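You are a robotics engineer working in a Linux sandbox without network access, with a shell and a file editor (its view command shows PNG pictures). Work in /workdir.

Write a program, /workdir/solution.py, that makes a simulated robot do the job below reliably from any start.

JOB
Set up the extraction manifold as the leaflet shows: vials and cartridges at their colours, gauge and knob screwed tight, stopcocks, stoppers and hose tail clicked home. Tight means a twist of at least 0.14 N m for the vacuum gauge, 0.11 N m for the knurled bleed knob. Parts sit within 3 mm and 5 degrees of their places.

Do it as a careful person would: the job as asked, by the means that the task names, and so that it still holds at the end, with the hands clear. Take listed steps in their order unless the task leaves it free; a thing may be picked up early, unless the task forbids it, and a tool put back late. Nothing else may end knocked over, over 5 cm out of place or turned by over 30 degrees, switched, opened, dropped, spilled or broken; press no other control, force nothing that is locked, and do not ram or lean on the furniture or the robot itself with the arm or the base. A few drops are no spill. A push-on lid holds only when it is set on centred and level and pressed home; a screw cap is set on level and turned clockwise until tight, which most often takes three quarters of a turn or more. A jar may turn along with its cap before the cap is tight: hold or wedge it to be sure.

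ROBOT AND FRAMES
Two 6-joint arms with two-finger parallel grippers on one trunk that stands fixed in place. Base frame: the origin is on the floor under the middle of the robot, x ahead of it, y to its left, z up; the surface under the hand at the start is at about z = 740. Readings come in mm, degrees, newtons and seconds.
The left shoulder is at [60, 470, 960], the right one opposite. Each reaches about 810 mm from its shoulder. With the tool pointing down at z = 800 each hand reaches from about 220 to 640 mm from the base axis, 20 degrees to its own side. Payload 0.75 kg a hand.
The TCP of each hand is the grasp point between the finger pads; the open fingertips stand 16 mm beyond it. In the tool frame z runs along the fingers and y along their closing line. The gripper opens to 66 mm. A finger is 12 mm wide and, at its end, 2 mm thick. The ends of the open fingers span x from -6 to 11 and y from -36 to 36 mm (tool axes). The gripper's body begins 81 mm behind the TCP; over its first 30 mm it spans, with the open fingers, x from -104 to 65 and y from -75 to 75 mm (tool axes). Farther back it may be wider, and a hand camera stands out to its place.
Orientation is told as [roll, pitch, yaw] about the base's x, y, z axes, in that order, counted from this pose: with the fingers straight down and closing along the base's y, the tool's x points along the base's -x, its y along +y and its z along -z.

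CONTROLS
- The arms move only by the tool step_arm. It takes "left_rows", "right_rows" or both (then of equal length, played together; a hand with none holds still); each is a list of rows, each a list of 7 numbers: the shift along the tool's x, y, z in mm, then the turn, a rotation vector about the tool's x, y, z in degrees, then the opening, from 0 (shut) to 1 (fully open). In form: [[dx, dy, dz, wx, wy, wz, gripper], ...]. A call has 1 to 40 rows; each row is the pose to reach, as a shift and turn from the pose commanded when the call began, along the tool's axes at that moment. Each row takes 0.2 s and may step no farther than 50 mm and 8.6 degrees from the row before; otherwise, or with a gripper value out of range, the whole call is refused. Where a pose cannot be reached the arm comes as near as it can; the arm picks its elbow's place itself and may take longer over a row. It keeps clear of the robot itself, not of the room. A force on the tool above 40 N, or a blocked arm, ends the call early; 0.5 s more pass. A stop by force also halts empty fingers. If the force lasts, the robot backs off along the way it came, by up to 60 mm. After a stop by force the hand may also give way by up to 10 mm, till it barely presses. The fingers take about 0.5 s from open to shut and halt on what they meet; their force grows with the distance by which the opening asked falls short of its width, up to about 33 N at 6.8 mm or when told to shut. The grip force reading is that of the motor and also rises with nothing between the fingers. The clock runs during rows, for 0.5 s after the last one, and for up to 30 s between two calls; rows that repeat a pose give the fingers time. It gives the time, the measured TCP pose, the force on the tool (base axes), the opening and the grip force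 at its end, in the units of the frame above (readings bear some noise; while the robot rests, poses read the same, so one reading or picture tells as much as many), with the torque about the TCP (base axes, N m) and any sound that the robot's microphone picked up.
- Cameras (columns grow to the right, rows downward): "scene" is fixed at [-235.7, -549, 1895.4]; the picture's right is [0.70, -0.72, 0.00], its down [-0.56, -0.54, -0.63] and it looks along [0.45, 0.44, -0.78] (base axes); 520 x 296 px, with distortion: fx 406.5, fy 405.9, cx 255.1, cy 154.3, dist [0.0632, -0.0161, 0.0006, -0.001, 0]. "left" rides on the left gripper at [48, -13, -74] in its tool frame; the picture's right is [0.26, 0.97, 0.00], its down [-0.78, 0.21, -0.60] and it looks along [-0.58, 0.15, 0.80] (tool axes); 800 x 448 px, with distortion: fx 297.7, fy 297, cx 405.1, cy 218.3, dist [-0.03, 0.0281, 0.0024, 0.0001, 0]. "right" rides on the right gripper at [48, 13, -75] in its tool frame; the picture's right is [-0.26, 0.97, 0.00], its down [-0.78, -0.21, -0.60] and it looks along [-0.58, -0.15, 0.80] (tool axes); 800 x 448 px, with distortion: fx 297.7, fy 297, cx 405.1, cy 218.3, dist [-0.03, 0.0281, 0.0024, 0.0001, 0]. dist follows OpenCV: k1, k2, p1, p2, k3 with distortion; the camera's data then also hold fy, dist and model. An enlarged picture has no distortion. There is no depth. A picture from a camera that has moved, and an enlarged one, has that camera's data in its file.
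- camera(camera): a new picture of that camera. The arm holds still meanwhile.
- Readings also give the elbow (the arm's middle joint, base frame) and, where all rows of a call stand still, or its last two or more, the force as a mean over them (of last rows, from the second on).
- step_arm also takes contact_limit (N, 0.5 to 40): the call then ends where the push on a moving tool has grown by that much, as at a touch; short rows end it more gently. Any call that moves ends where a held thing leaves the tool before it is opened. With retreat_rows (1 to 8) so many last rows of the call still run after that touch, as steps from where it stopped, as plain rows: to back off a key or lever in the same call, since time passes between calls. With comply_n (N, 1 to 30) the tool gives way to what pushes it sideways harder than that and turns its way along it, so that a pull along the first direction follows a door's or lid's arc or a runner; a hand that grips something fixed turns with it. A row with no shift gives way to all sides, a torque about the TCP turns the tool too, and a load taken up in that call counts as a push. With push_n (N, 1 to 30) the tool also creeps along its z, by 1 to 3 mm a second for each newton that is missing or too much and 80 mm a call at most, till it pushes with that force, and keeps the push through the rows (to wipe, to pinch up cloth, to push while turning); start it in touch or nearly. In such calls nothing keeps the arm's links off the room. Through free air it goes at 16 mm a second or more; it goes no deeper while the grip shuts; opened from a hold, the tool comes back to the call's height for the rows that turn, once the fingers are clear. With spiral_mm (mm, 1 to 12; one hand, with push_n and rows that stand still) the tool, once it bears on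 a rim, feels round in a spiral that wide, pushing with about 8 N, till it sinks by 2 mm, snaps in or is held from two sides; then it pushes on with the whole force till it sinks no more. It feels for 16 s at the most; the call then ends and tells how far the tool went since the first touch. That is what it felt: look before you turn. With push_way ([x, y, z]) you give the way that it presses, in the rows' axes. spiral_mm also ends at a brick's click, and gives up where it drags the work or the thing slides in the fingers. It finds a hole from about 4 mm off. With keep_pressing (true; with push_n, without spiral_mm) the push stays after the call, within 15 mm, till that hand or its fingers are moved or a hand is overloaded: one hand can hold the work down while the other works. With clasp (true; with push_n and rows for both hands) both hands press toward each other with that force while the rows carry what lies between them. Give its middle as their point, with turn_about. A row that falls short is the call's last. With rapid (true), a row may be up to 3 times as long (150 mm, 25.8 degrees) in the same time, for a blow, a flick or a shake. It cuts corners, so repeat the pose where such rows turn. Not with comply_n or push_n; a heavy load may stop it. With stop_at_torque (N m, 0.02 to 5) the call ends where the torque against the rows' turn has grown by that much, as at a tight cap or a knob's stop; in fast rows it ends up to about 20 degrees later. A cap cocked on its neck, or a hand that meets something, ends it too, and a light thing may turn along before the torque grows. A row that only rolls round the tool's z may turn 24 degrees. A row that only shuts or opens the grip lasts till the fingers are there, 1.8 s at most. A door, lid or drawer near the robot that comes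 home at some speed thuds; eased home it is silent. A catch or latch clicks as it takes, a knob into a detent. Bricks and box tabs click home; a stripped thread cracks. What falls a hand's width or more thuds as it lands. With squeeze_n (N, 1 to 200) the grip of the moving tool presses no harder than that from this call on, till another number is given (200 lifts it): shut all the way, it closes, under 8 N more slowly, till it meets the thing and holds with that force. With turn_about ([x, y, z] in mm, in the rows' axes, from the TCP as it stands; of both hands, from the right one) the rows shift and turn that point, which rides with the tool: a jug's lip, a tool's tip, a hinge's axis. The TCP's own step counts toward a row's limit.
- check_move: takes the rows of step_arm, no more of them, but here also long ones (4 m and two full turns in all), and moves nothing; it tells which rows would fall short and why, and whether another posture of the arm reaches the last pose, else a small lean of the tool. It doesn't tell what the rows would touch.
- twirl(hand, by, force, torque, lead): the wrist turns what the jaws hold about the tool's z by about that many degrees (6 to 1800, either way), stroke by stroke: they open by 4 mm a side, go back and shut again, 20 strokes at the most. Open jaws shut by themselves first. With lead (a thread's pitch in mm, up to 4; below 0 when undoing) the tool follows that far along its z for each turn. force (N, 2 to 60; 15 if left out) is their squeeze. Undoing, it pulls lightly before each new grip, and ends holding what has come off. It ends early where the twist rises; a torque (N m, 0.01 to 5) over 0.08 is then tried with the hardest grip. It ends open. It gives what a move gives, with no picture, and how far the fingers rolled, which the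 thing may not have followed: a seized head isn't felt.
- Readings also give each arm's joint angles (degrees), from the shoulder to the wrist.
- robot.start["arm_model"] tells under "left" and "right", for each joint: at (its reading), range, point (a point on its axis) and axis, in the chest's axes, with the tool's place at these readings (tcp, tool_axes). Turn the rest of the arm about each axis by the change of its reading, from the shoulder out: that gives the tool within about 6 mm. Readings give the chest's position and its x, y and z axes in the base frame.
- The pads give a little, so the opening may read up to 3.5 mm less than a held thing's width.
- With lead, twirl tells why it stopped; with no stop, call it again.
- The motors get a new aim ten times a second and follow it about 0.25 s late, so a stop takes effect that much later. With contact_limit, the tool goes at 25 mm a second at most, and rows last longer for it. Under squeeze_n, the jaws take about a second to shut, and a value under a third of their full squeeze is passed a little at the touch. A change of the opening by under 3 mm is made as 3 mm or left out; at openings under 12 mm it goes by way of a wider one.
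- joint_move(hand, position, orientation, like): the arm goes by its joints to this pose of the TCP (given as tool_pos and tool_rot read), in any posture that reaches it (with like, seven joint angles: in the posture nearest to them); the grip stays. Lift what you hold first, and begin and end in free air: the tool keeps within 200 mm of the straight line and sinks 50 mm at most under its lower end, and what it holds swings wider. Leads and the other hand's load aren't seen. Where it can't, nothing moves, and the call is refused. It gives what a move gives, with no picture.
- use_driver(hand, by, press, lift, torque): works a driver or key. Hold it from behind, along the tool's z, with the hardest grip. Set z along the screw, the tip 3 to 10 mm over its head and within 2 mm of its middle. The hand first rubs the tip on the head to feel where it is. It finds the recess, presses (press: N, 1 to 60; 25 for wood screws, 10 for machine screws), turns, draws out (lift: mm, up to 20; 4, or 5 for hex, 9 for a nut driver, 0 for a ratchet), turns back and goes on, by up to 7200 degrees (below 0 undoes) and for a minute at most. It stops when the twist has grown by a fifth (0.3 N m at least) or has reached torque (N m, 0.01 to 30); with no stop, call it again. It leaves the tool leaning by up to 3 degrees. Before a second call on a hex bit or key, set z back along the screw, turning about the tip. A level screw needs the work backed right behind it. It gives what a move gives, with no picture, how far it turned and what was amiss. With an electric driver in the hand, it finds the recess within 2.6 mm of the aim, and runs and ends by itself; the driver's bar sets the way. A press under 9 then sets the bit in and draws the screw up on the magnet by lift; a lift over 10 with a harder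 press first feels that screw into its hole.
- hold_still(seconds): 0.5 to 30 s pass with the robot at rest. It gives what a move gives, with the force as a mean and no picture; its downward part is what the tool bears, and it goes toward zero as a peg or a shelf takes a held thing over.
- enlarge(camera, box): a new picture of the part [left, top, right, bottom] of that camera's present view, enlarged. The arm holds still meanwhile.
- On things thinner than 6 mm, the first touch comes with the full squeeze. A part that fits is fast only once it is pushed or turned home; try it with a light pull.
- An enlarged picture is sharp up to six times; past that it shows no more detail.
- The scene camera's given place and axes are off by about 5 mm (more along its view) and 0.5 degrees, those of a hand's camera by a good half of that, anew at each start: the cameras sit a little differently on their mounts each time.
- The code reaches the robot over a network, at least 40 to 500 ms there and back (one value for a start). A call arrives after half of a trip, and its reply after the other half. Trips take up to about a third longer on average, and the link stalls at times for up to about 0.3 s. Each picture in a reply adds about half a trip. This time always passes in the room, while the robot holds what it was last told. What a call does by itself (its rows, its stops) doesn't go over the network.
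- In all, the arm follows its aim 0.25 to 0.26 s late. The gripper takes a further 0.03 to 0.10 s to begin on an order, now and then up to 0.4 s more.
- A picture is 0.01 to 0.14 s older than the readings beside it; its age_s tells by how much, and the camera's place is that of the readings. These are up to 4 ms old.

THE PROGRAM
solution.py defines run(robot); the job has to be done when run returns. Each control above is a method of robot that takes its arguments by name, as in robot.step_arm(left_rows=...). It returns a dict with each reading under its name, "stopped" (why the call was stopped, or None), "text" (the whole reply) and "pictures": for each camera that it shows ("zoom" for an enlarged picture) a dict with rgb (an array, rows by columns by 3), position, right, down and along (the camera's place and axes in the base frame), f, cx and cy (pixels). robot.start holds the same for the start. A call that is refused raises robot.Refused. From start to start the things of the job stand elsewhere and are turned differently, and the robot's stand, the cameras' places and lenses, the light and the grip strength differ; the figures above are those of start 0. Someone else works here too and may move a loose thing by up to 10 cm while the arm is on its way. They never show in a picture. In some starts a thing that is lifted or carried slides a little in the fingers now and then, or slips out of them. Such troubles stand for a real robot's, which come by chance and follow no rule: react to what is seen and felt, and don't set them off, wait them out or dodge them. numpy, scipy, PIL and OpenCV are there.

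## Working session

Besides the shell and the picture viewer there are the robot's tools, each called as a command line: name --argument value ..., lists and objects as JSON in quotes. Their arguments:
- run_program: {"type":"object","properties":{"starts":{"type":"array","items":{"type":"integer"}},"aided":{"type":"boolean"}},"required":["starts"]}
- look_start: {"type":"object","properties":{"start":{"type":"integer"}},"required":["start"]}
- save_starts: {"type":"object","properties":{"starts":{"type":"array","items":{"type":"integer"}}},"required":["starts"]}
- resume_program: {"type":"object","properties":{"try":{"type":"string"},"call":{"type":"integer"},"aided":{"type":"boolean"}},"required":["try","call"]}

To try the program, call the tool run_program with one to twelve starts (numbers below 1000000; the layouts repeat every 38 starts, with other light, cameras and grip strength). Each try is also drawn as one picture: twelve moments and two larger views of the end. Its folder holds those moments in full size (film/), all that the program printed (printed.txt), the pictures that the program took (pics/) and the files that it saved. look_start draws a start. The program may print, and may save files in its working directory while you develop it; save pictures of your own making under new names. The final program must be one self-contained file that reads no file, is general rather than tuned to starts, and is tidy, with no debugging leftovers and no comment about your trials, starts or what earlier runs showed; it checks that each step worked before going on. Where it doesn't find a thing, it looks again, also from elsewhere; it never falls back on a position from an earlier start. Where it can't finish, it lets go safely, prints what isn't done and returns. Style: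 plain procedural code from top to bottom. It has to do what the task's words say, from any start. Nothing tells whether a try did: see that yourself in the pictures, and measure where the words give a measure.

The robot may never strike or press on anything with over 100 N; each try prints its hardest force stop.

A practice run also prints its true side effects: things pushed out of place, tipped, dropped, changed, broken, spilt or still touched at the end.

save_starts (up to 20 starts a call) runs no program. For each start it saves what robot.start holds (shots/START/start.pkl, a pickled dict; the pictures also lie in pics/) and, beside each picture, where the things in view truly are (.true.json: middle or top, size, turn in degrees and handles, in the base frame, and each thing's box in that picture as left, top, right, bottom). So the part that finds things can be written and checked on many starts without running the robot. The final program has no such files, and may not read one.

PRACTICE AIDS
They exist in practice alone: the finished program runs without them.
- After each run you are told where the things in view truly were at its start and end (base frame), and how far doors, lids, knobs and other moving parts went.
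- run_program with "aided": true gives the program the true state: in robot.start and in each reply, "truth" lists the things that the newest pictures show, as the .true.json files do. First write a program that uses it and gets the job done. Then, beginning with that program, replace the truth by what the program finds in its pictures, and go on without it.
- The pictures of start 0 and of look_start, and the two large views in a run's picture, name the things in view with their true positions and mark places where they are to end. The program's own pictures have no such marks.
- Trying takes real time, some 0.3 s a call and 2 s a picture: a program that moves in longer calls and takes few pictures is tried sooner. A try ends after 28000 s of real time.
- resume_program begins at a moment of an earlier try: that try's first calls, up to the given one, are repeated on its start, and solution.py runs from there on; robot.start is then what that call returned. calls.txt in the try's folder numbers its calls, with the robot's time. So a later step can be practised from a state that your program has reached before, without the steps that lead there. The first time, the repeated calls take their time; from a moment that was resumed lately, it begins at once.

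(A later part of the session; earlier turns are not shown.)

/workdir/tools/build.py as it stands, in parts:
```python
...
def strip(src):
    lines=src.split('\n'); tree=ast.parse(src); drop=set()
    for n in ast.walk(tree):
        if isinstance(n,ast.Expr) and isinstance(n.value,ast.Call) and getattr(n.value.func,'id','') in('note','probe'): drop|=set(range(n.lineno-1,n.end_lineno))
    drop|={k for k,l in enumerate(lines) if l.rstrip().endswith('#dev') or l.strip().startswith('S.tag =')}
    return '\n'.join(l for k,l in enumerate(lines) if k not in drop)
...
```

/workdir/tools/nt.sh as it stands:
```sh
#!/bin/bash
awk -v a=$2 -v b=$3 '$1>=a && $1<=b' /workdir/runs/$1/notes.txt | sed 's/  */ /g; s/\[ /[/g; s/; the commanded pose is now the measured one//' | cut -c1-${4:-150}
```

View /workdir/v/m.png

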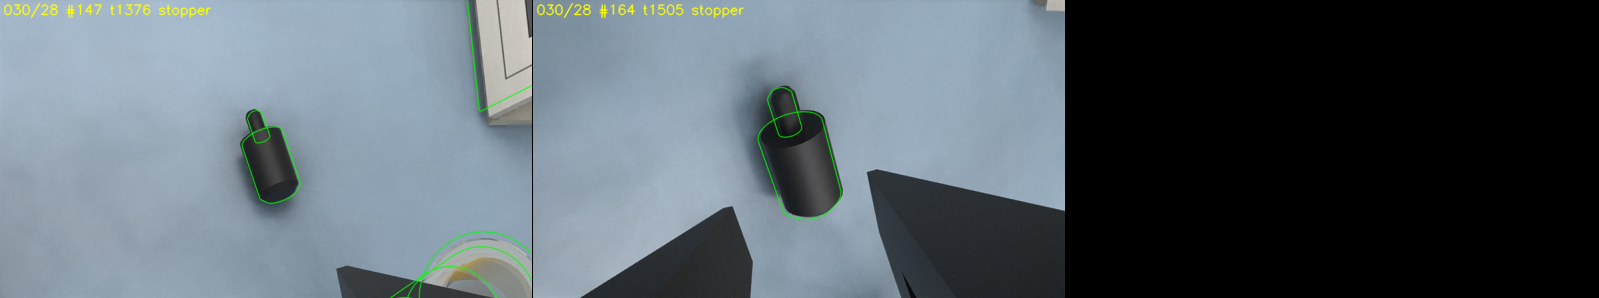

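```bash
cd /workdir; grep -n "plan stopcock" runs/030_start34/notes.txt | cut -c1-150; awk '/plan stopcock/{f=1} f' runs/030_start34/notes.txt | grep -v "arrive\|closed\| turn \|>>" | grep "handle\|grip stopcock\|refit\|press\|DONE\|plan\|tamp\|missed\|!!\|off stopcock" | cut -c1-130 | head -120; cat tools/t_yaw.py
```

```text
466:1702 plan stopcock right tilt 20 height 29.80 grip 1.04 take 1.98 total 2.94 direct 2.94 False
494:1759 plan stopcock right tilt 20 height 34.50 grip 1.94 take 3.03 total 4.57 direct 4.57 False
524:1816 plan stopcock right tilt 110 height 34.50 grip 3.45 take 6.14 total 30.32 direct inf ('lying', array([ 253., -132.,  747.]))
546:1868 plan stopcock right tilt 60 height 29.80 grip 2.31 take 4.81 total 13.82 direct 17.15 (None, array([375., 159., 870.]))
567:1925 plan stopcock left tilt 0 height 29.80 grip 1.07 take 1.75 total 2.52 direct 2.52 False
597:1989 plan stopcock right tilt 60 height 29.80 grip 2.31 take 3.89 total 16.51 direct inf ('plugged', array([ 387., -229.,  751.]))
620:2046 plan stopcock right tilt 50 height 34.50 grip 2.61 take 3.83 total 8.36 direct 8.36 False
1702 plan stopcock right tilt 20 height 29.80 grip 1.04 take 1.98 total 2.94 direct 2.94 False
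1712   handle 0.00 0.70 0.16
1712   refit stopcock 0.93 0.93 153 [0.19 0.8  0.  ] [-0.15  0.11  1.8 ] [ -0.     0.     1.   751.87]
1723   handle 0.00 0.70 0.22
1723   grip stopcock 0 0.88 140 [ 1.05 -0.04  0.46] [2.37 0.15 6.05]
1728   handle 0.00 0.70 0.21
1728   grip stopcock 0 0.87 136 [-0.09  0.02  0.16] [0.12 0.03 0.5 ]
1742   press 14 [ 0.57  0.11 -0.51] [-1.1, -3.5, 20.5] 11.00
1744   press 19 [ 0.69  0.13 -1.4 ] [-7.0, -14.4, 22.9] 11.00
1749   handle 0.00 0.70 0.20
1749   refit stopcock 0.85 0.85 162 [ 0.41  0.28 -0.06] [-1.27 -0.   -0.21] [  0.    -0.02   1.   870.82]
1749   off stopcock [-0.27  0.41 -0.06 -1.26 -0.   -0.12]
1749 DONE stopcock
1759   handle 0.00 1.39 0.42
1759   off stopcock [ 352.33   68.9  -119.77    0.3    -0.36   -0.68]
1759 plan stopcock right tilt 20 height 34.50 grip 1.94 take 3.03 total 4.57 direct 4.57 False
1765   handle 0.00 0.70 0.22
1765   refit stopcock 0.93 0.93 150 [ 0.28 -0.51 -0.04] [-0.58  0.34  1.32] [  0.    -0.     1.   751.97]
1777   handle 0.00 0.70 0.21
1777   grip stopcock 0 0.91 142 [-0.03  0.37  0.1 ] [-0.62  0.46  0.18]
1783   handle 0.00 0.70 0.24
1783   grip stopcock 0 0.90 144 [ 0.1  -0.    0.26] [-0.12  0.51 -0.1 ]
1799   press 14 [ 0.39  0.43 -0.07] [3.5, 3.8, 20.9] 10.90
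1800   press 19 [ 0.69  0.72 -0.54] [0.8, 1.6, 23.0] 10.90
1802   press 23 [ 0.59  0.25 -2.35] [-1.4, -3.9, 24.9] 10.90
1807   handle 0.00 0.70 0.24
1807   refit stopcock 0.87 0.87 156 [-0.44  0.34  0.1 ] [-0.72 -0.85 -0.27] [  0.02  -0.01   1.   869.94]
1807   off stopcock [-0.34 -0.44  0.1  -0.72 -0.84 -0.46]
1807 DONE stopcock
1816   handle 0.00 1.40 0.92
1816   off stopcock [ 242.2   137.65 -122.44   20.86  -87.26   -6.13]
1816 plan stopcock right tilt 110 height 34.50 grip 3.45 take 6.14 total 30.32 direct inf ('lying', array([ 253., -132.,  747.]))
1824   handle 0.00 0.70 0.44
1824   refit stopcock 0.96 0.96 225 [-0.23 -0.06 -0.27] [0.1  0.24 0.  ] [  0.95   0.3   -0.   747.58]
1836   handle 0.00 0.70 0.34
1836   grip stopcock 0 0.92 194 [ 1.34 -0.01  0.01] [-0.02 -0.32 -0.06]
1845   handle 5.00 0.70 0.29
1845   grip stopcock 0 0.87 190 [ 0.14  0.06 -0.32] [0.05 0.2  0.13]
1860   handle 0.00 0.70 0.54
1860   refit stopcock 0.94 0.94 221 [ 0.41 -0.56 -0.4 ] [-0.44  1.12  0.  ] [  0.94   0.33   0.02 746.11]
1868   handle 0.00 1.40 0.77
1868   off stopcock [ 290.65 -124.84 -122.67  -77.54  -73.02  -98.84]
1868 plan stopcock right tilt 60 height 29.80 grip 2.31 take 4.81 total 13.82 direct 17.15 (None, array([375., 159., 870.]))
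1877   handle 0.00 0.70 0.46
1877   refit stopcock 0.92 0.92 209 [ 0.67  0.03 -0.01] [-0.07 -1.37  0.  ] [  0.94   0.33  -0.   747.59]
1888   handle 0.00 0.70 0.49
1888   grip stopcock 0 0.93 170 [0.41 0.5  1.38] [-0.35 -0.42  0.61]
1896   handle 10.00 0.70 0.46
1896   grip stopcock 0 0.86 168 [ 0.04 -0.03 -0.12] [-0.01 -0.03  0.02]
1910   handle 5.00 0.70 0.52
1910   refit stopcock 0.79 0.79 209 [1.54 0.63 0.36] [-0.95  2.37  0.  ] [ -0.04  -0.02   1.   871.29]
1925   handle 0.00 1.25 0.54
1925   off stopcock [  0.13   0.79   1.04  -0.75   0.18 -81.93]
1925 plan stopcock left tilt 0 height 29.80 grip 1.07 take 1.75 total 2.52 direct 2.52 False
1932   handle 0.00 0.52 0.29
1932   refit stopcock 0.81 0.81 126 [ 0.55 -1.17  0.27] [0.48 0.05 1.45] [  0.    -0.     1.   872.24]
1944   handle 0.00 0.69 0.20
1944   grip stopcock 0 0.86 126 [-0.14 -0.54 -0.08] [ 1.   -0.61  0.19]
1949   handle 0.00 0.70 0.18
1949   grip stopcock 0 0.85 127 [ 0.37  0.1  -0.61] [-0.08  0.27 -0.8 ]
1965   press 14 [ 0.11 -0.1  -1.01] [-2.4, 3.3, 20.1] 11.00
1966   press 19 [ 0.13 -0.28 -1.2 ] [-2.7, 2.9, 25.0] 11.00
1968   press 23 [-0.06  0.29 -3.38] [-6.8, 6.6, 24.8] 11.00
1973   handle 0.00 0.69 0.22
1973   refit stopcock 0.85 0.85 126 [1.03 0.23 0.18] [-0.3   0.19 -0.41] [  0.    -0.01   1.   871.35]
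1973   off stopcock [-0.23  1.03  0.18 -0.3   0.19 -0.49]
1973 DONE stopcock
1989   handle 0.00 1.40 0.65
1989   off stopcock [ 638.72   38.91 -126.05  -17.13  -90.37  -43.77]
1989 plan stopcock right tilt 60 height 29.80 grip 2.31 take 3.89 total 16.51 direct inf ('plugged', array([ 387., -229.,  751.]))
1999   handle 0.00 0.70 0.36
1999   refit stopcock 0.94 0.94 210 [ 1.18  0.35 -0.11] [ 0.17 -0.58 -0.  ] [  0.95   0.3   -0.01 748.11]
2012   handle 0.00 0.70 0.54
2012   grip stopcock 0 0.93 162 [ 0.24 -0.07  0.82] [ 0.11  0.17 -0.19]
2019   handle 10.00 0.70 0.39
2019   grip stopcock 0 0.90 163 [-0.04  0.07  0.25] [-0.09 -0.1   0.16]
2035   handle 15.00 0.70 0.33
2035   refit stopcock 0.80 0.80 211 [ 0.12 -0.6   0.12] [ 0.37 -0.41  0.  ] [  0.01   0.01   1.   751.72]
2046   handle 0.00 1.40 0.37
2046   off stopcock [ 431.87   12.4  -120.53    0.59    0.33   21.74]
2046 plan stopcock right tilt 50 height 34.50 grip 2.61 take 3.83 total 8.36 direct 8.36 False
2057   handle 0.00 0.70 0.32
2057   refit stopcock 0.87 0.87 207 [-0.23 -0.13 -0.28] [-0.46 -0.32  0.  ] [  0.01  -0.     1.   752.42]
2074   handle 0.00 0.70 0.37
2074   grip stopcock 0 0.83 186 [-1.15  0.02 -0.02] [ 0.09  0.8  -0.11]
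2081   handle 0.00 0.70 0.44
2081   grip stopcock 0 0.89 188 [ 0.2  -0.04  0.5 ] [-0.08  0.29  0.1 ]
2104   handle 0.00 0.70 0.42
2104   refit stopcock 0.85 0.85 207 [0.64 1.49 0.51] [ 0.27  0.36 -0.  ] [ -0.     0.     1.   870.38]
2104   off stopcock [-1.49  0.64  0.52  0.27  0.36 -0.13]
2104 DONE stopcock
2104 plan blue cartridge right tilt 30 height 33.33 grip 0.59 take 1.55 total 2.61 direct 2.61 False
2110   refit blue cartridge 0.95 0.95 197 [ 1.    0.41 -0.31] [ 0.12 -0.32  0.85] [  0.    -0.     1.   741.11]
2154   refit blue cartridge 0.92 0.92 202 [-0.26 -1.05  0.01] [-0.1  -0.38  1.12] [  0.    -0.     1.   898.62]
2154 DONE blue cartridge
2154 plan green cartridge right tilt 30 height 33.33 grip 0.59 take 1.14 total 3.94 direct 3.94 False
2159   refit green cartridge 0.94 0.94 197 [1.7  3.05 0.53] [ 0.65 -0.03  4.  ] [  0.    0.    1.  740.3]
2210   refit green cartridge 0.88 0.88 88 [0.11 0.42 0.15] [0.06 0.06 2.75] [ -0.    -0.     1.   898.29]
2210 DONE green cartridge
2210 plan yellow cartridge right tilt 60 height 58.33 grip 1.10 take 1.92 total 5.29 direct 5.29 False
2216   refit yellow cartridge 0.94 0.94 172 [1.16 2.03 0.61] [ 0.05 -0.31  4.05] [  0.01   0.01   1.   742.27]
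2255   refit yellow cartridge 0.92 0.92 181 [1.69 0.67 0.44] [-0.03  0.24 -2.44] [  0.    -0.     1.   898.27]
2255 DONE yellow cartridge
2255 plan red cartridge right tilt 40 height 41.67 grip 0.82 take 1.71 total 11.72 direct inf ('plugged', array([ 386., -185.,  74
2269   refit red cartridge 0.94 0.94 194 [1.15 1.59 0.42] [ 0.47 -0.33 -0.92] [  0.    0.    1.  741.4]
2309   refit red cartridge 0.93 0.93 196 [-0.24  0.07  0.08] [ 0.19 -0.23  0.89] [  0.     0.     1.   748.99]
2309 plan red cartridge left tilt -60 height 66.67 grip 1.14 take 4.39 total 7.66 direct 7.66 False
2330   refit red cartridge 0.96 0.96 217 [ 1.5  -1.16 -0.33] [-0.12  0.23 -0.19] [ -0.     0.     1.   748.66]
2380   refit red cartridge 0.90 0.90 219 [-0.56  0.02 -0.21] [-0.08  0.53  0.62] [ -0.01   0.     1.   898.24]
2380 DONE red cartridge
"""dev: tool rotation during the last presses on stopcocks"""
import sys; sys.path.insert(0,'/workdir/tools')
from lib import *
for run in sys.argv[1:]:
    D,V=restore(run,[]); L=D['log']
    for k,(name,kw,r,_) in enumerate(L):
        if 'snap' in str(r.get('heard')):
            v=[v for v in V if v.call<=k][-1]
            if v.held and v.held[0]=='stopcock':
                h=v.hand; G=v.held[1]; cov=[T for kk,T in v.T.values() if kk=='cover'][0]
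                ys=[(yaw_of(true_tool(h,joint_reading(L[j][2],h))@G)-yaw_of(cov))/DEG for j in range(k-7,k+3) if h+'_tool_pos' in L[j][2]]
                sight=unit(apply(inv(G),mount(h)[:3,3])-[0,-12,18])
                print(run,round(r['time_s']),'port',apply(inv(cov),(true_tool(h,joint_reading(r,h))@G)[:3,3])[0].round(),'sight',sight.round(2),((np.array(ys)+180)%360-180).round(1))
```

```bash
cd /workdir; tools/nt.sh 030_start34 2081 2104 150; python - <<'E'
import sys; sys.path.insert(0,'/workdir/tools')
from lib import *
import re
# all stopcock insertions: was the handle seen, how did it snap
for f in sorted(glob.glob('runs/03[0-9]_start*/notes.txt')+glob.glob('runs/029_start*/notes.txt')):
    L=open(f).read().split('\n'); out=[]; cur=None
    for l in L:
        if ' plan stopcock' in l: cur=dict(t=l.split()[0],tilt=l.split()[5],press=0,tamp=0,snap='',off='')
        if cur:
            if '  press ' in l: cur['press']=l.split()[2]
            if ' tamp ' in l: cur['tamp']+=1
            if 'snap' in l and '>>' in l: cur['snap']=cur['press']
            if 'off stopcock' in l: cur['off']=l.split()[-1].strip(']')
            if 'DONE stopcock' in l: out.append(f"tilt{cur['tilt']} p{cur['press']}{' T' if cur['tamp'] else ''} {cur['off']}"); cur=None
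    print(f.split('/')[1],' | '.join(out))
E
```

```text
2081 handle 0.00 0.70 0.44
2081 grip stopcock 0 0.89 188 [0.2 -0.04 0.5 ] [-0.08 0.29 0.1 ]
2081 plate cover 0.90 [106] [-1.51 -0.37 -1.11 0. 0.04 0.22] sd [0.48 0.45 0.41 0.16]
2087 arrive [-1.01 1.26 -0.99]
2089 arrive [-0.8 -1.09 -6.76]
2091 arrive [-0.94 -0.7 -2.55]
2093 arrive [0.86 0.31 2.3 ]
2094 sink 0 [0.81 2.16 8.83] [1.9, 5.2, 7.8] 10.20
2096 sink 5 [1.2 2.37 8.5 ] [-8.2, -19.9, 6.1] 10.20
2098 >> 921 step_arm heard: snap
2098 sink 10 [0.45 0.8 0.47] [-0.2, -1.1, 13.3] 10.20
2104 handle 0.00 0.70 0.42
2104 refit stopcock 0.85 0.85 207 [0.64 1.49 0.51] [0.27 0.36 -0. ] [-0. 0. 1. 870.38]
2104 off stopcock [-1.49 0.64 0.52 0.27 0.36 -0.13]
2104 DONE stopcock
2104 off blue cartridge [280.19 249.11 -157.84 0.12 0.12 77.65]
2104 plan blue cartridge right tilt 30 height 33.33 grip 0.59 take 1.55 total 2.61 direct 2.61 False
029_start18 tilt30 p19  | tilt10 p19 -0.76 | tilt0 p19 -0.07 | tilt10 p19 1.69
029_start19 tilt50 p23 0.47 | tilt40 p23 -3.08 | tilt30 p19 -0.13 | tilt30 p23 -1.11
029_start22 tilt20 p14 0.62 | tilt20 p19 -0.26 | tilt20 p23 -0.37 | tilt0 p23 0.34
029_start23 tilt40 p19 -1.23 | tilt10 p14 0.42 | tilt30 p14 0.37 | tilt0 p14 -0.73
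029_start24 tilt40 p23  | tilt10 p19 1.09
029_start25 tilt30 p19 -0.68 | tilt30 p19 -0.27 | tilt20 p19 -0.18 | tilt10 p19 0.62
029_start26 
029_start30 tilt40 p0 -1.37 | tilt40 p19 0.28 | tilt40 p19 -0.56 | tilt0 p19 -1.28
029_start40 tilt10 p19 -0.02 | tilt40 p15 T -3.21 | tilt0 p14 0.44 | tilt0 p19 2.65
030_start27 tilt-10 p23 1.82 | tilt-10 p19 -0.32 | tilt-20 p23 -1.02 | tilt10 p19 -1.82
030_start28 
030_start29 tilt30 p19 0.67 | tilt30 p23  | tilt30 p23 0.03 | tilt50 p21 T -0.28
030_start31 
030_start32 tilt20 p19 -0.45 | tilt30 p19 -0.77 | tilt30 p23 -0.12 | tilt50 p21 T 2.22
030_start33 tilt30 p15 T -0.23 | tilt50 p19 0.34 | tilt30 p14 0.05 | tilt20 p23 -3.99
030_start34 tilt20 p19 -0.12 | tilt20 p23 -0.46 | tilt0 p23 -0.49 | tilt50 p0 -0.13
030_start35 tilt10 p19 -0.79 | tilt20 p14 0.49 | tilt70 p21 T 0.39 | tilt20 p19 -0.41
030_start36 
030_start37 
030_start62 tilt10 p19  | tilt0 p14 -1.22 | tilt0 p19 -0.02 | tilt0 p19 -0.69
030_start64 tilt30 p14 -0.55 | tilt30 p19  | tilt20 p23 -0.38 | tilt10 p23 0.12
```

```bash
cd /workdir; cp -r src /tmp/src_030; cat src/85_slide.py | sed -n 1,93p; sed -n 1,135p src/72_parts.py; cat solution.py
```

```text
# ------------------------------------------------------------------ sliding the chamber into reach

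EASY_REACH = {"gauge": 560, "knob": 500, "hose tail": 600, "port": 600}
CHAMBER_MIDDLE = np.array([54., 0, 0])
CHAMBER_OUTLINE = np.array([(*at, z) for at in lattice(348, 110, 24, 8, CHAMBER_MIDDLE[:2], rim=True) for z in (6, 34)])
WALL_GRIPS = np.array([level(x, y, RIM - 14, (yaw + flip) * DEG) @ pose(about(1, np.pi + tilt * DEG)) @ shift(-PAD_MIDDLE, 0, 4 - FINGERTIP)
                       for x, y, yaw in [*[(x, y, 0) for x in (-90, -45, 0, 45, 90) for y in (-51, 51)],
                                         *[(x, y, 90) for x in (-116, 116) for y in (-24, 0, 24)]]
                       for flip in (0, 180) for tilt in range(-45, 46, 15)])


def displacement(chamber, poses):
    """How far the chamber has been slid in all when it is at the poses, as a share of the shift or turn that is allowed."""
    ends, slid = np.array([0 * CHAMBER_MIDDLE, CHAMBER_MIDDLE]), S.slid @ inv(chamber.T) @ poses
    return np.maximum(norm(apply(slid, ends) - ends).max(-1) / 50, abs(yaw_of(slid)) / (30 * DEG))


def strain_at(spots, easy):
    """A cost for poses of the chamber: how far some spots of it lie beyond an easy reach."""
    def cost(poses):
        apart = np.min([norm((apply(poses, np.c_[spots, np.zeros(len(spots))]) - SHOULDER[hand])[..., :2]) for hand in HANDS], 0)
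        return ((np.maximum(apart - easy, 0) / 40) ** 2).sum(-1)
    return cost


def crowding(thing):
    """A cost for poses of the chamber: how little room they leave the hand to get at a part."""
    return lambda poses: (np.maximum(150 - norm((apply(poses, CHAMBER_OUTLINE) - middle_of(thing))[..., :2]).min(-1), 0) / 12) ** 2


def plan_slide(chamber, hindrance, for_good):
    """A hand, its grip on a wall and the chamber's way to where it hinders less; None if it isn't worth it."""
    def strain(poses, allowed):
        beyond = np.maximum(displacement(chamber, poses) - allowed, 0)
        return hindrance(poses) + (60 * np.sign(beyond) + 60 * beyond if for_good else np.sign(beyond))

    def ways(moves, count):
        x, y, yaw = np.moveaxis(moves[:, None] * np.linspace(0, 1, count)[:, None], -1, 0)
        return chamber.T @ shift(*CHAMBER_MIDDLE) @ level(x, y, 0, yaw) @ shift(*-CHAMBER_MIDDLE)

    moves = S.random.normal(size=(6000, 3)) * [55, 55, 22 * DEG]
    lengths = norm(moves * [1, 1, 110])
    costs = strain(ways(moves, 2)[:, 1], .65) + lengths / 50
    order = costs.argsort()[:1500]
    order = order[costs[order] < strain(chamber.T, .85) - 2.5]
    X = apply(ways(moves[order], 7), CHAMBER_OUTLINE)
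    others = [t for t in obstacles(chamber) if t.T[2, 3] < TABLE + 5 or not within(chamber, t.T[:2, 3], 0)]
    room = clearance(X.reshape(-1, *CHAMBER_OUTLINE.shape), 0, others, 0).reshape(-1, 7)
    on_table = look_up(S.table_top, (X[:, -1, :, :2] - BENCH[0]) / 4, 0).all(-1)
    slides = []
    for k in order[on_table & (room >= np.minimum(14, room[:, :1] + np.arange(7))).all(1)][:12]:
        way, lever = ways(moves[k:k + 1], 4)[0], WALL_GRIPS[:, :2, 3] - CHAMBER_MIDDLE[:2]
        twist = abs(110 ** 2 * moves[k, 2] - lever[:, 0] * moves[k, 1] + lever[:, 1] * moves[k, 0]) / lengths[k]
        trailing = (51 * abs(moves[k, 1]) - lever[:, 1] * moves[k, 1]) / lengths[k]  # pushed from behind, it tips and jams
        for hand in HANDS:
            cost = np.max([rate_tools(hand, T @ WALL_GRIPS, 45, 28, 25, [chamber] * bool(n)) for n, T in enumerate(way)], 0)
            cost += twist / 20 + trailing / 12
            slides.append(Record(cost=cost.min() + costs[k], hand=hand, grip=WALL_GRIPS[cost.argmin()], way=way))
    slide = min(slides, key=lambda s: s.cost, default=None)
    note("slide", strain(chamber.T, .85), displacement(chamber, chamber.T), len(order), slide and (slide.hand, slide.grip[:3, 3].round(), slide.cost, gap(chamber.T, slide.way[-1]) * [1, 1, 1, 57, 57, 57]))
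    return slide if slide and np.isfinite(slide.cost) else None


def slide_chamber(hindrance, for_good=False):
    """Slides the chamber to where a cost of its pose is low; if for good, it must end near where it first stood."""
    chamber = known("chamber")[0]
    for _ in range(8 if for_good else 4):
        S.cramped = 0
        slide = plan_slide(chamber, hindrance, for_good)
        if not slide:
            return
        if relocate(chamber):
            continue
        hand, before = slide.hand, chamber.T
        try:
            activate(hand)
            travel(hand, joints_for(hand, chamber.T @ slide.grip @ shift(0, 0, -45)), 28)
            arrive(hand, chamber.T @ slide.grip, EZ[None] * 10, 1.5)
            set_fingers(hand, 0, squeeze_n=200)
            note("  wall", S.width[hand])
            if gripping(hand, 4.3) and not follow(hand, joints_for(hand, slide.way @ slide.grip), 5, 2, learn=False, push=-4)["stopped"]:
                move_plate(chamber, slide.way[-1])
            ease(hand)
            set_fingers(hand, 28)
            glide(hand, tool(hand) @ shift(0, 0, -45))
        except Trouble:
            note("!!", sys.exc_info()[1])
            withdraw(hand)
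        relocate(chamber)
        S.slid = S.slid @ inv(before) @ chamber.T
        note("  slid", gap(slide.way[-1], chamber.T) * [1, 1, 1, 57, 57, 57])


# ------------------------------------------------------------------ keeping track of the parts

SEARCH_ORDER = ["gauge", "knob", "cartridge", "vial", "stopcock", "stopper", "hose tail"]
ZONES = {"left": [(330, 260), (500, 300), (480, 520), (300, 720), (480, 740)],
         "right": [(300, -60), (470, 0), (620, -60), (620, -270), (460, -330), (290, -310)]}


def parked(hand):
    return norm(tool(hand)[:3, 3] - PARKING[hand]) < 40


def activate(hand):
    """Gets the other arm out of the way."""
    if not parked(OTHER[hand]):
        park(OTHER[hand])


def nearest_hand(point):
    """The hand that is at work, if it can look at the point closely; else the nearer one."""
    distance = {h: norm((point - SHOULDER[h])[:2]) + 90 * parked(h) for h in HANDS}
    return min(HANDS, key=distance.get)


def overlook(hand, spots, distances=(300, 380)):
    activate(hand)
    views = []
    for spot in spots:
        view = view_point(hand, np.array([*spot, TABLE + 30]), distances, 1.8, [v.sight for v in views[-2:]], 55, S.things, 42)
        views += [view] if view else []
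    return views


def close_views(point, count=2, zoom=3.5, but=(), distances=(170, 240), best=25):
    first = nearest_hand(point)
    for hand in (first, OTHER[first]):
        activate(hand)
        views = []
        for _ in range(count):
            view = view_point(hand, point, distances, zoom, [v.sight for v in views], 62, but, best)
            views += [view] if view else []
        if views:
            return views
    return []


def find_leaflet(views):
    """Puts the leaflet's stand among the things to keep clear of."""
    probes = [(stuff, weight, z + TABLE, points) for stuff, weight, z, points in PATTERNS["leaflet"]]
    fits = []
    for x, y, yaw, _ in vote(views, probes, np.array([[560, -300], [880, 560.]]), 5, np.arange(-130, -49, 3) * DEG, 3, 40):
        T = level(x, y, TABLE + 132.3, yaw) @ pose(LEAFLET_LEAN)
        fits.append(fit_shape(views, [camera_of(v) for v in views], SHAPES["leaflet"], T, spread(T, [25, 25, 2], [1, 1, 5]), (30, 16, 8, 4, 3), 3))
    best = max(fits, key=lambda f: f.share * f.counts.sum() ** .3)
    note("leaflet", best.share, best.counts, best.T[:3, 3], best.T[:3, 2])
    if best.share > .4:
        S.things.append(Record(kind="leaflet", T=best.T, shape=SHAPES["leaflet"]))
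    return best.share > .4


def table_top(views):
    """A map of the bench, in cells of 4 mm, that tells where the table's top is."""
    looks = (layer_map(views, "table", TABLE, BENCH[0], 4, (175, 378))[0] > .5).astype(np.uint8)
    _, labels, areas, _ = cv2.connectedComponentsWithStats(cv2.morphologyEx(looks, cv2.MORPH_OPEN, np.ones((5, 5), np.uint8)))
    large = (areas[labels, 4] > 600) & (labels > 0)
    return cv2.fillConvexPoly(0 * looks, cv2.convexHull(cv2.findNonZero(large.astype(np.uint8))), 1)


def take_fit(thing, fit):
    thing.T, thing.mode, thing.handle_seen = fit.T, fit.mode, getattr(fit, "handle_seen", False)
    note("seen", thing.kind, fit.mode and fit.mode.name, fit.rating, middle_of(thing).round(), round(angle_between(fit.T[:3, 2], EZ) / DEG))


def inspect(kind, point, everywhere, thing=None):
    """The fit of a part to close views of a place, or None if it isn't there; thing is the part as it was last known."""
    tall, but = HEIGHT[kind] > 50, [thing] * bool(thing)
    views = close_views(point, 2, 2.2 if tall else 3.5, but, best=52 if tall and point[2] > TABLE + 35 else 30)
    if not views:
        return None
    fits = seek_part(kind, views, point[:2] + [[-36], [36]], but, everywhere, 2)
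    if thing:
        fit = fit_part(kind, thing.T, [masked(v, things_before(v, thing)) for v in views], (5, 5, 3), (5, 5, 15))
        fit.mode, fit.rating = thing.mode, fit.rating + .02
        fits = sorted(fits + [fit], key=lambda f: -f.rating)
    note("  inspect", kind, point.round(), [(f.mode and f.mode.name, round(float(f.rating), 2)) for f in fits[:3]])
    return fits[0] if fits and fits[0].rating > .48 else None


def missing():
    kinds = sorted(RESTS, key=lambda kind: SEARCH_ORDER.index(family(kind)))
    return [kind for kind in kinds if len(known(kind)) < PART_COUNTS[kind]]


def collect_parts(views, region, sure, everywhere=False):
    """Adds the missing parts that the views show; fits that are rated under sure get a close look."""
    maps, doubtful = {}, []

    def vacant(fit):
        middle = apply(fit.T, [0, 0, HEIGHT[fit.kind] / 2])
        return fit.kind in missing() and not any(within(t, middle[:2], 3) for t in S.things if t.kind in RESTS)

    def add(fit, kind):
        S.things.append(new_thing(kind))
        take_fit(S.things[-1], fit)

    for kind in missing():
        for fit in seek_part(kind, views, region, everywhere=everywhere, tries=4 + PART_COUNTS[kind], maps=maps):
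            fit.kind = kind
            if fit.rating > sure and vacant(fit):
                add(fit, kind)
            elif fit.rating > .17:
                doubtful.append(fit)
    tried = []
    for fit in sorted(doubtful, key=lambda f: -f.rating):
        point = apply(fit.T, [0, 0, HEIGHT[fit.kind] / 2])
        earlier = [p for kind, p in tried if kind == fit.kind]
        if vacant(fit) and len(earlier) < 2 + PART_COUNTS[fit.kind] and all(norm(p - point) > 25 for p in earlier):
            tried.append((fit.kind, point))
            closer = inspect(fit.kind, point, everywhere)
            if closer:
                add(closer, fit.kind)


def search(near=None):
    """Looks for the missing parts: first near a place, then all over the bench."""
    for attempt in range(0 if near is not None else 2, 5):
        if not missing():
            return
        if attempt < 2:
            size = 130 + 110 * attempt
            spots = near[:2] + CIRCLE[S.random.integers(9)::12 - 3 * attempt] * size * .5
            views, region = overlook(nearest_hand(near), spots, (260, 340)), np.clip(near[:2] + [[-size], [size]], *BENCH)
        else:
            views = [v for h in HANDS for v in overlook(h, ZONES[h] + S.random.normal(0, 35, (len(ZONES[h]), 2)), (260, 340))]
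import sys; sys.path.insert(0,'/workdir/tools')
from live import *
@guarded
def run(robot):
    LIMIT[0]=4200
    if MOCK: warm(robot,"W")
    else: begin(robot); survey(); save_warm()
    undone=[]
    try: do_steps(undone)
    except Trouble as t: print("STOP",t,undone); note("!! STOP",t)
    clear_hands()
```

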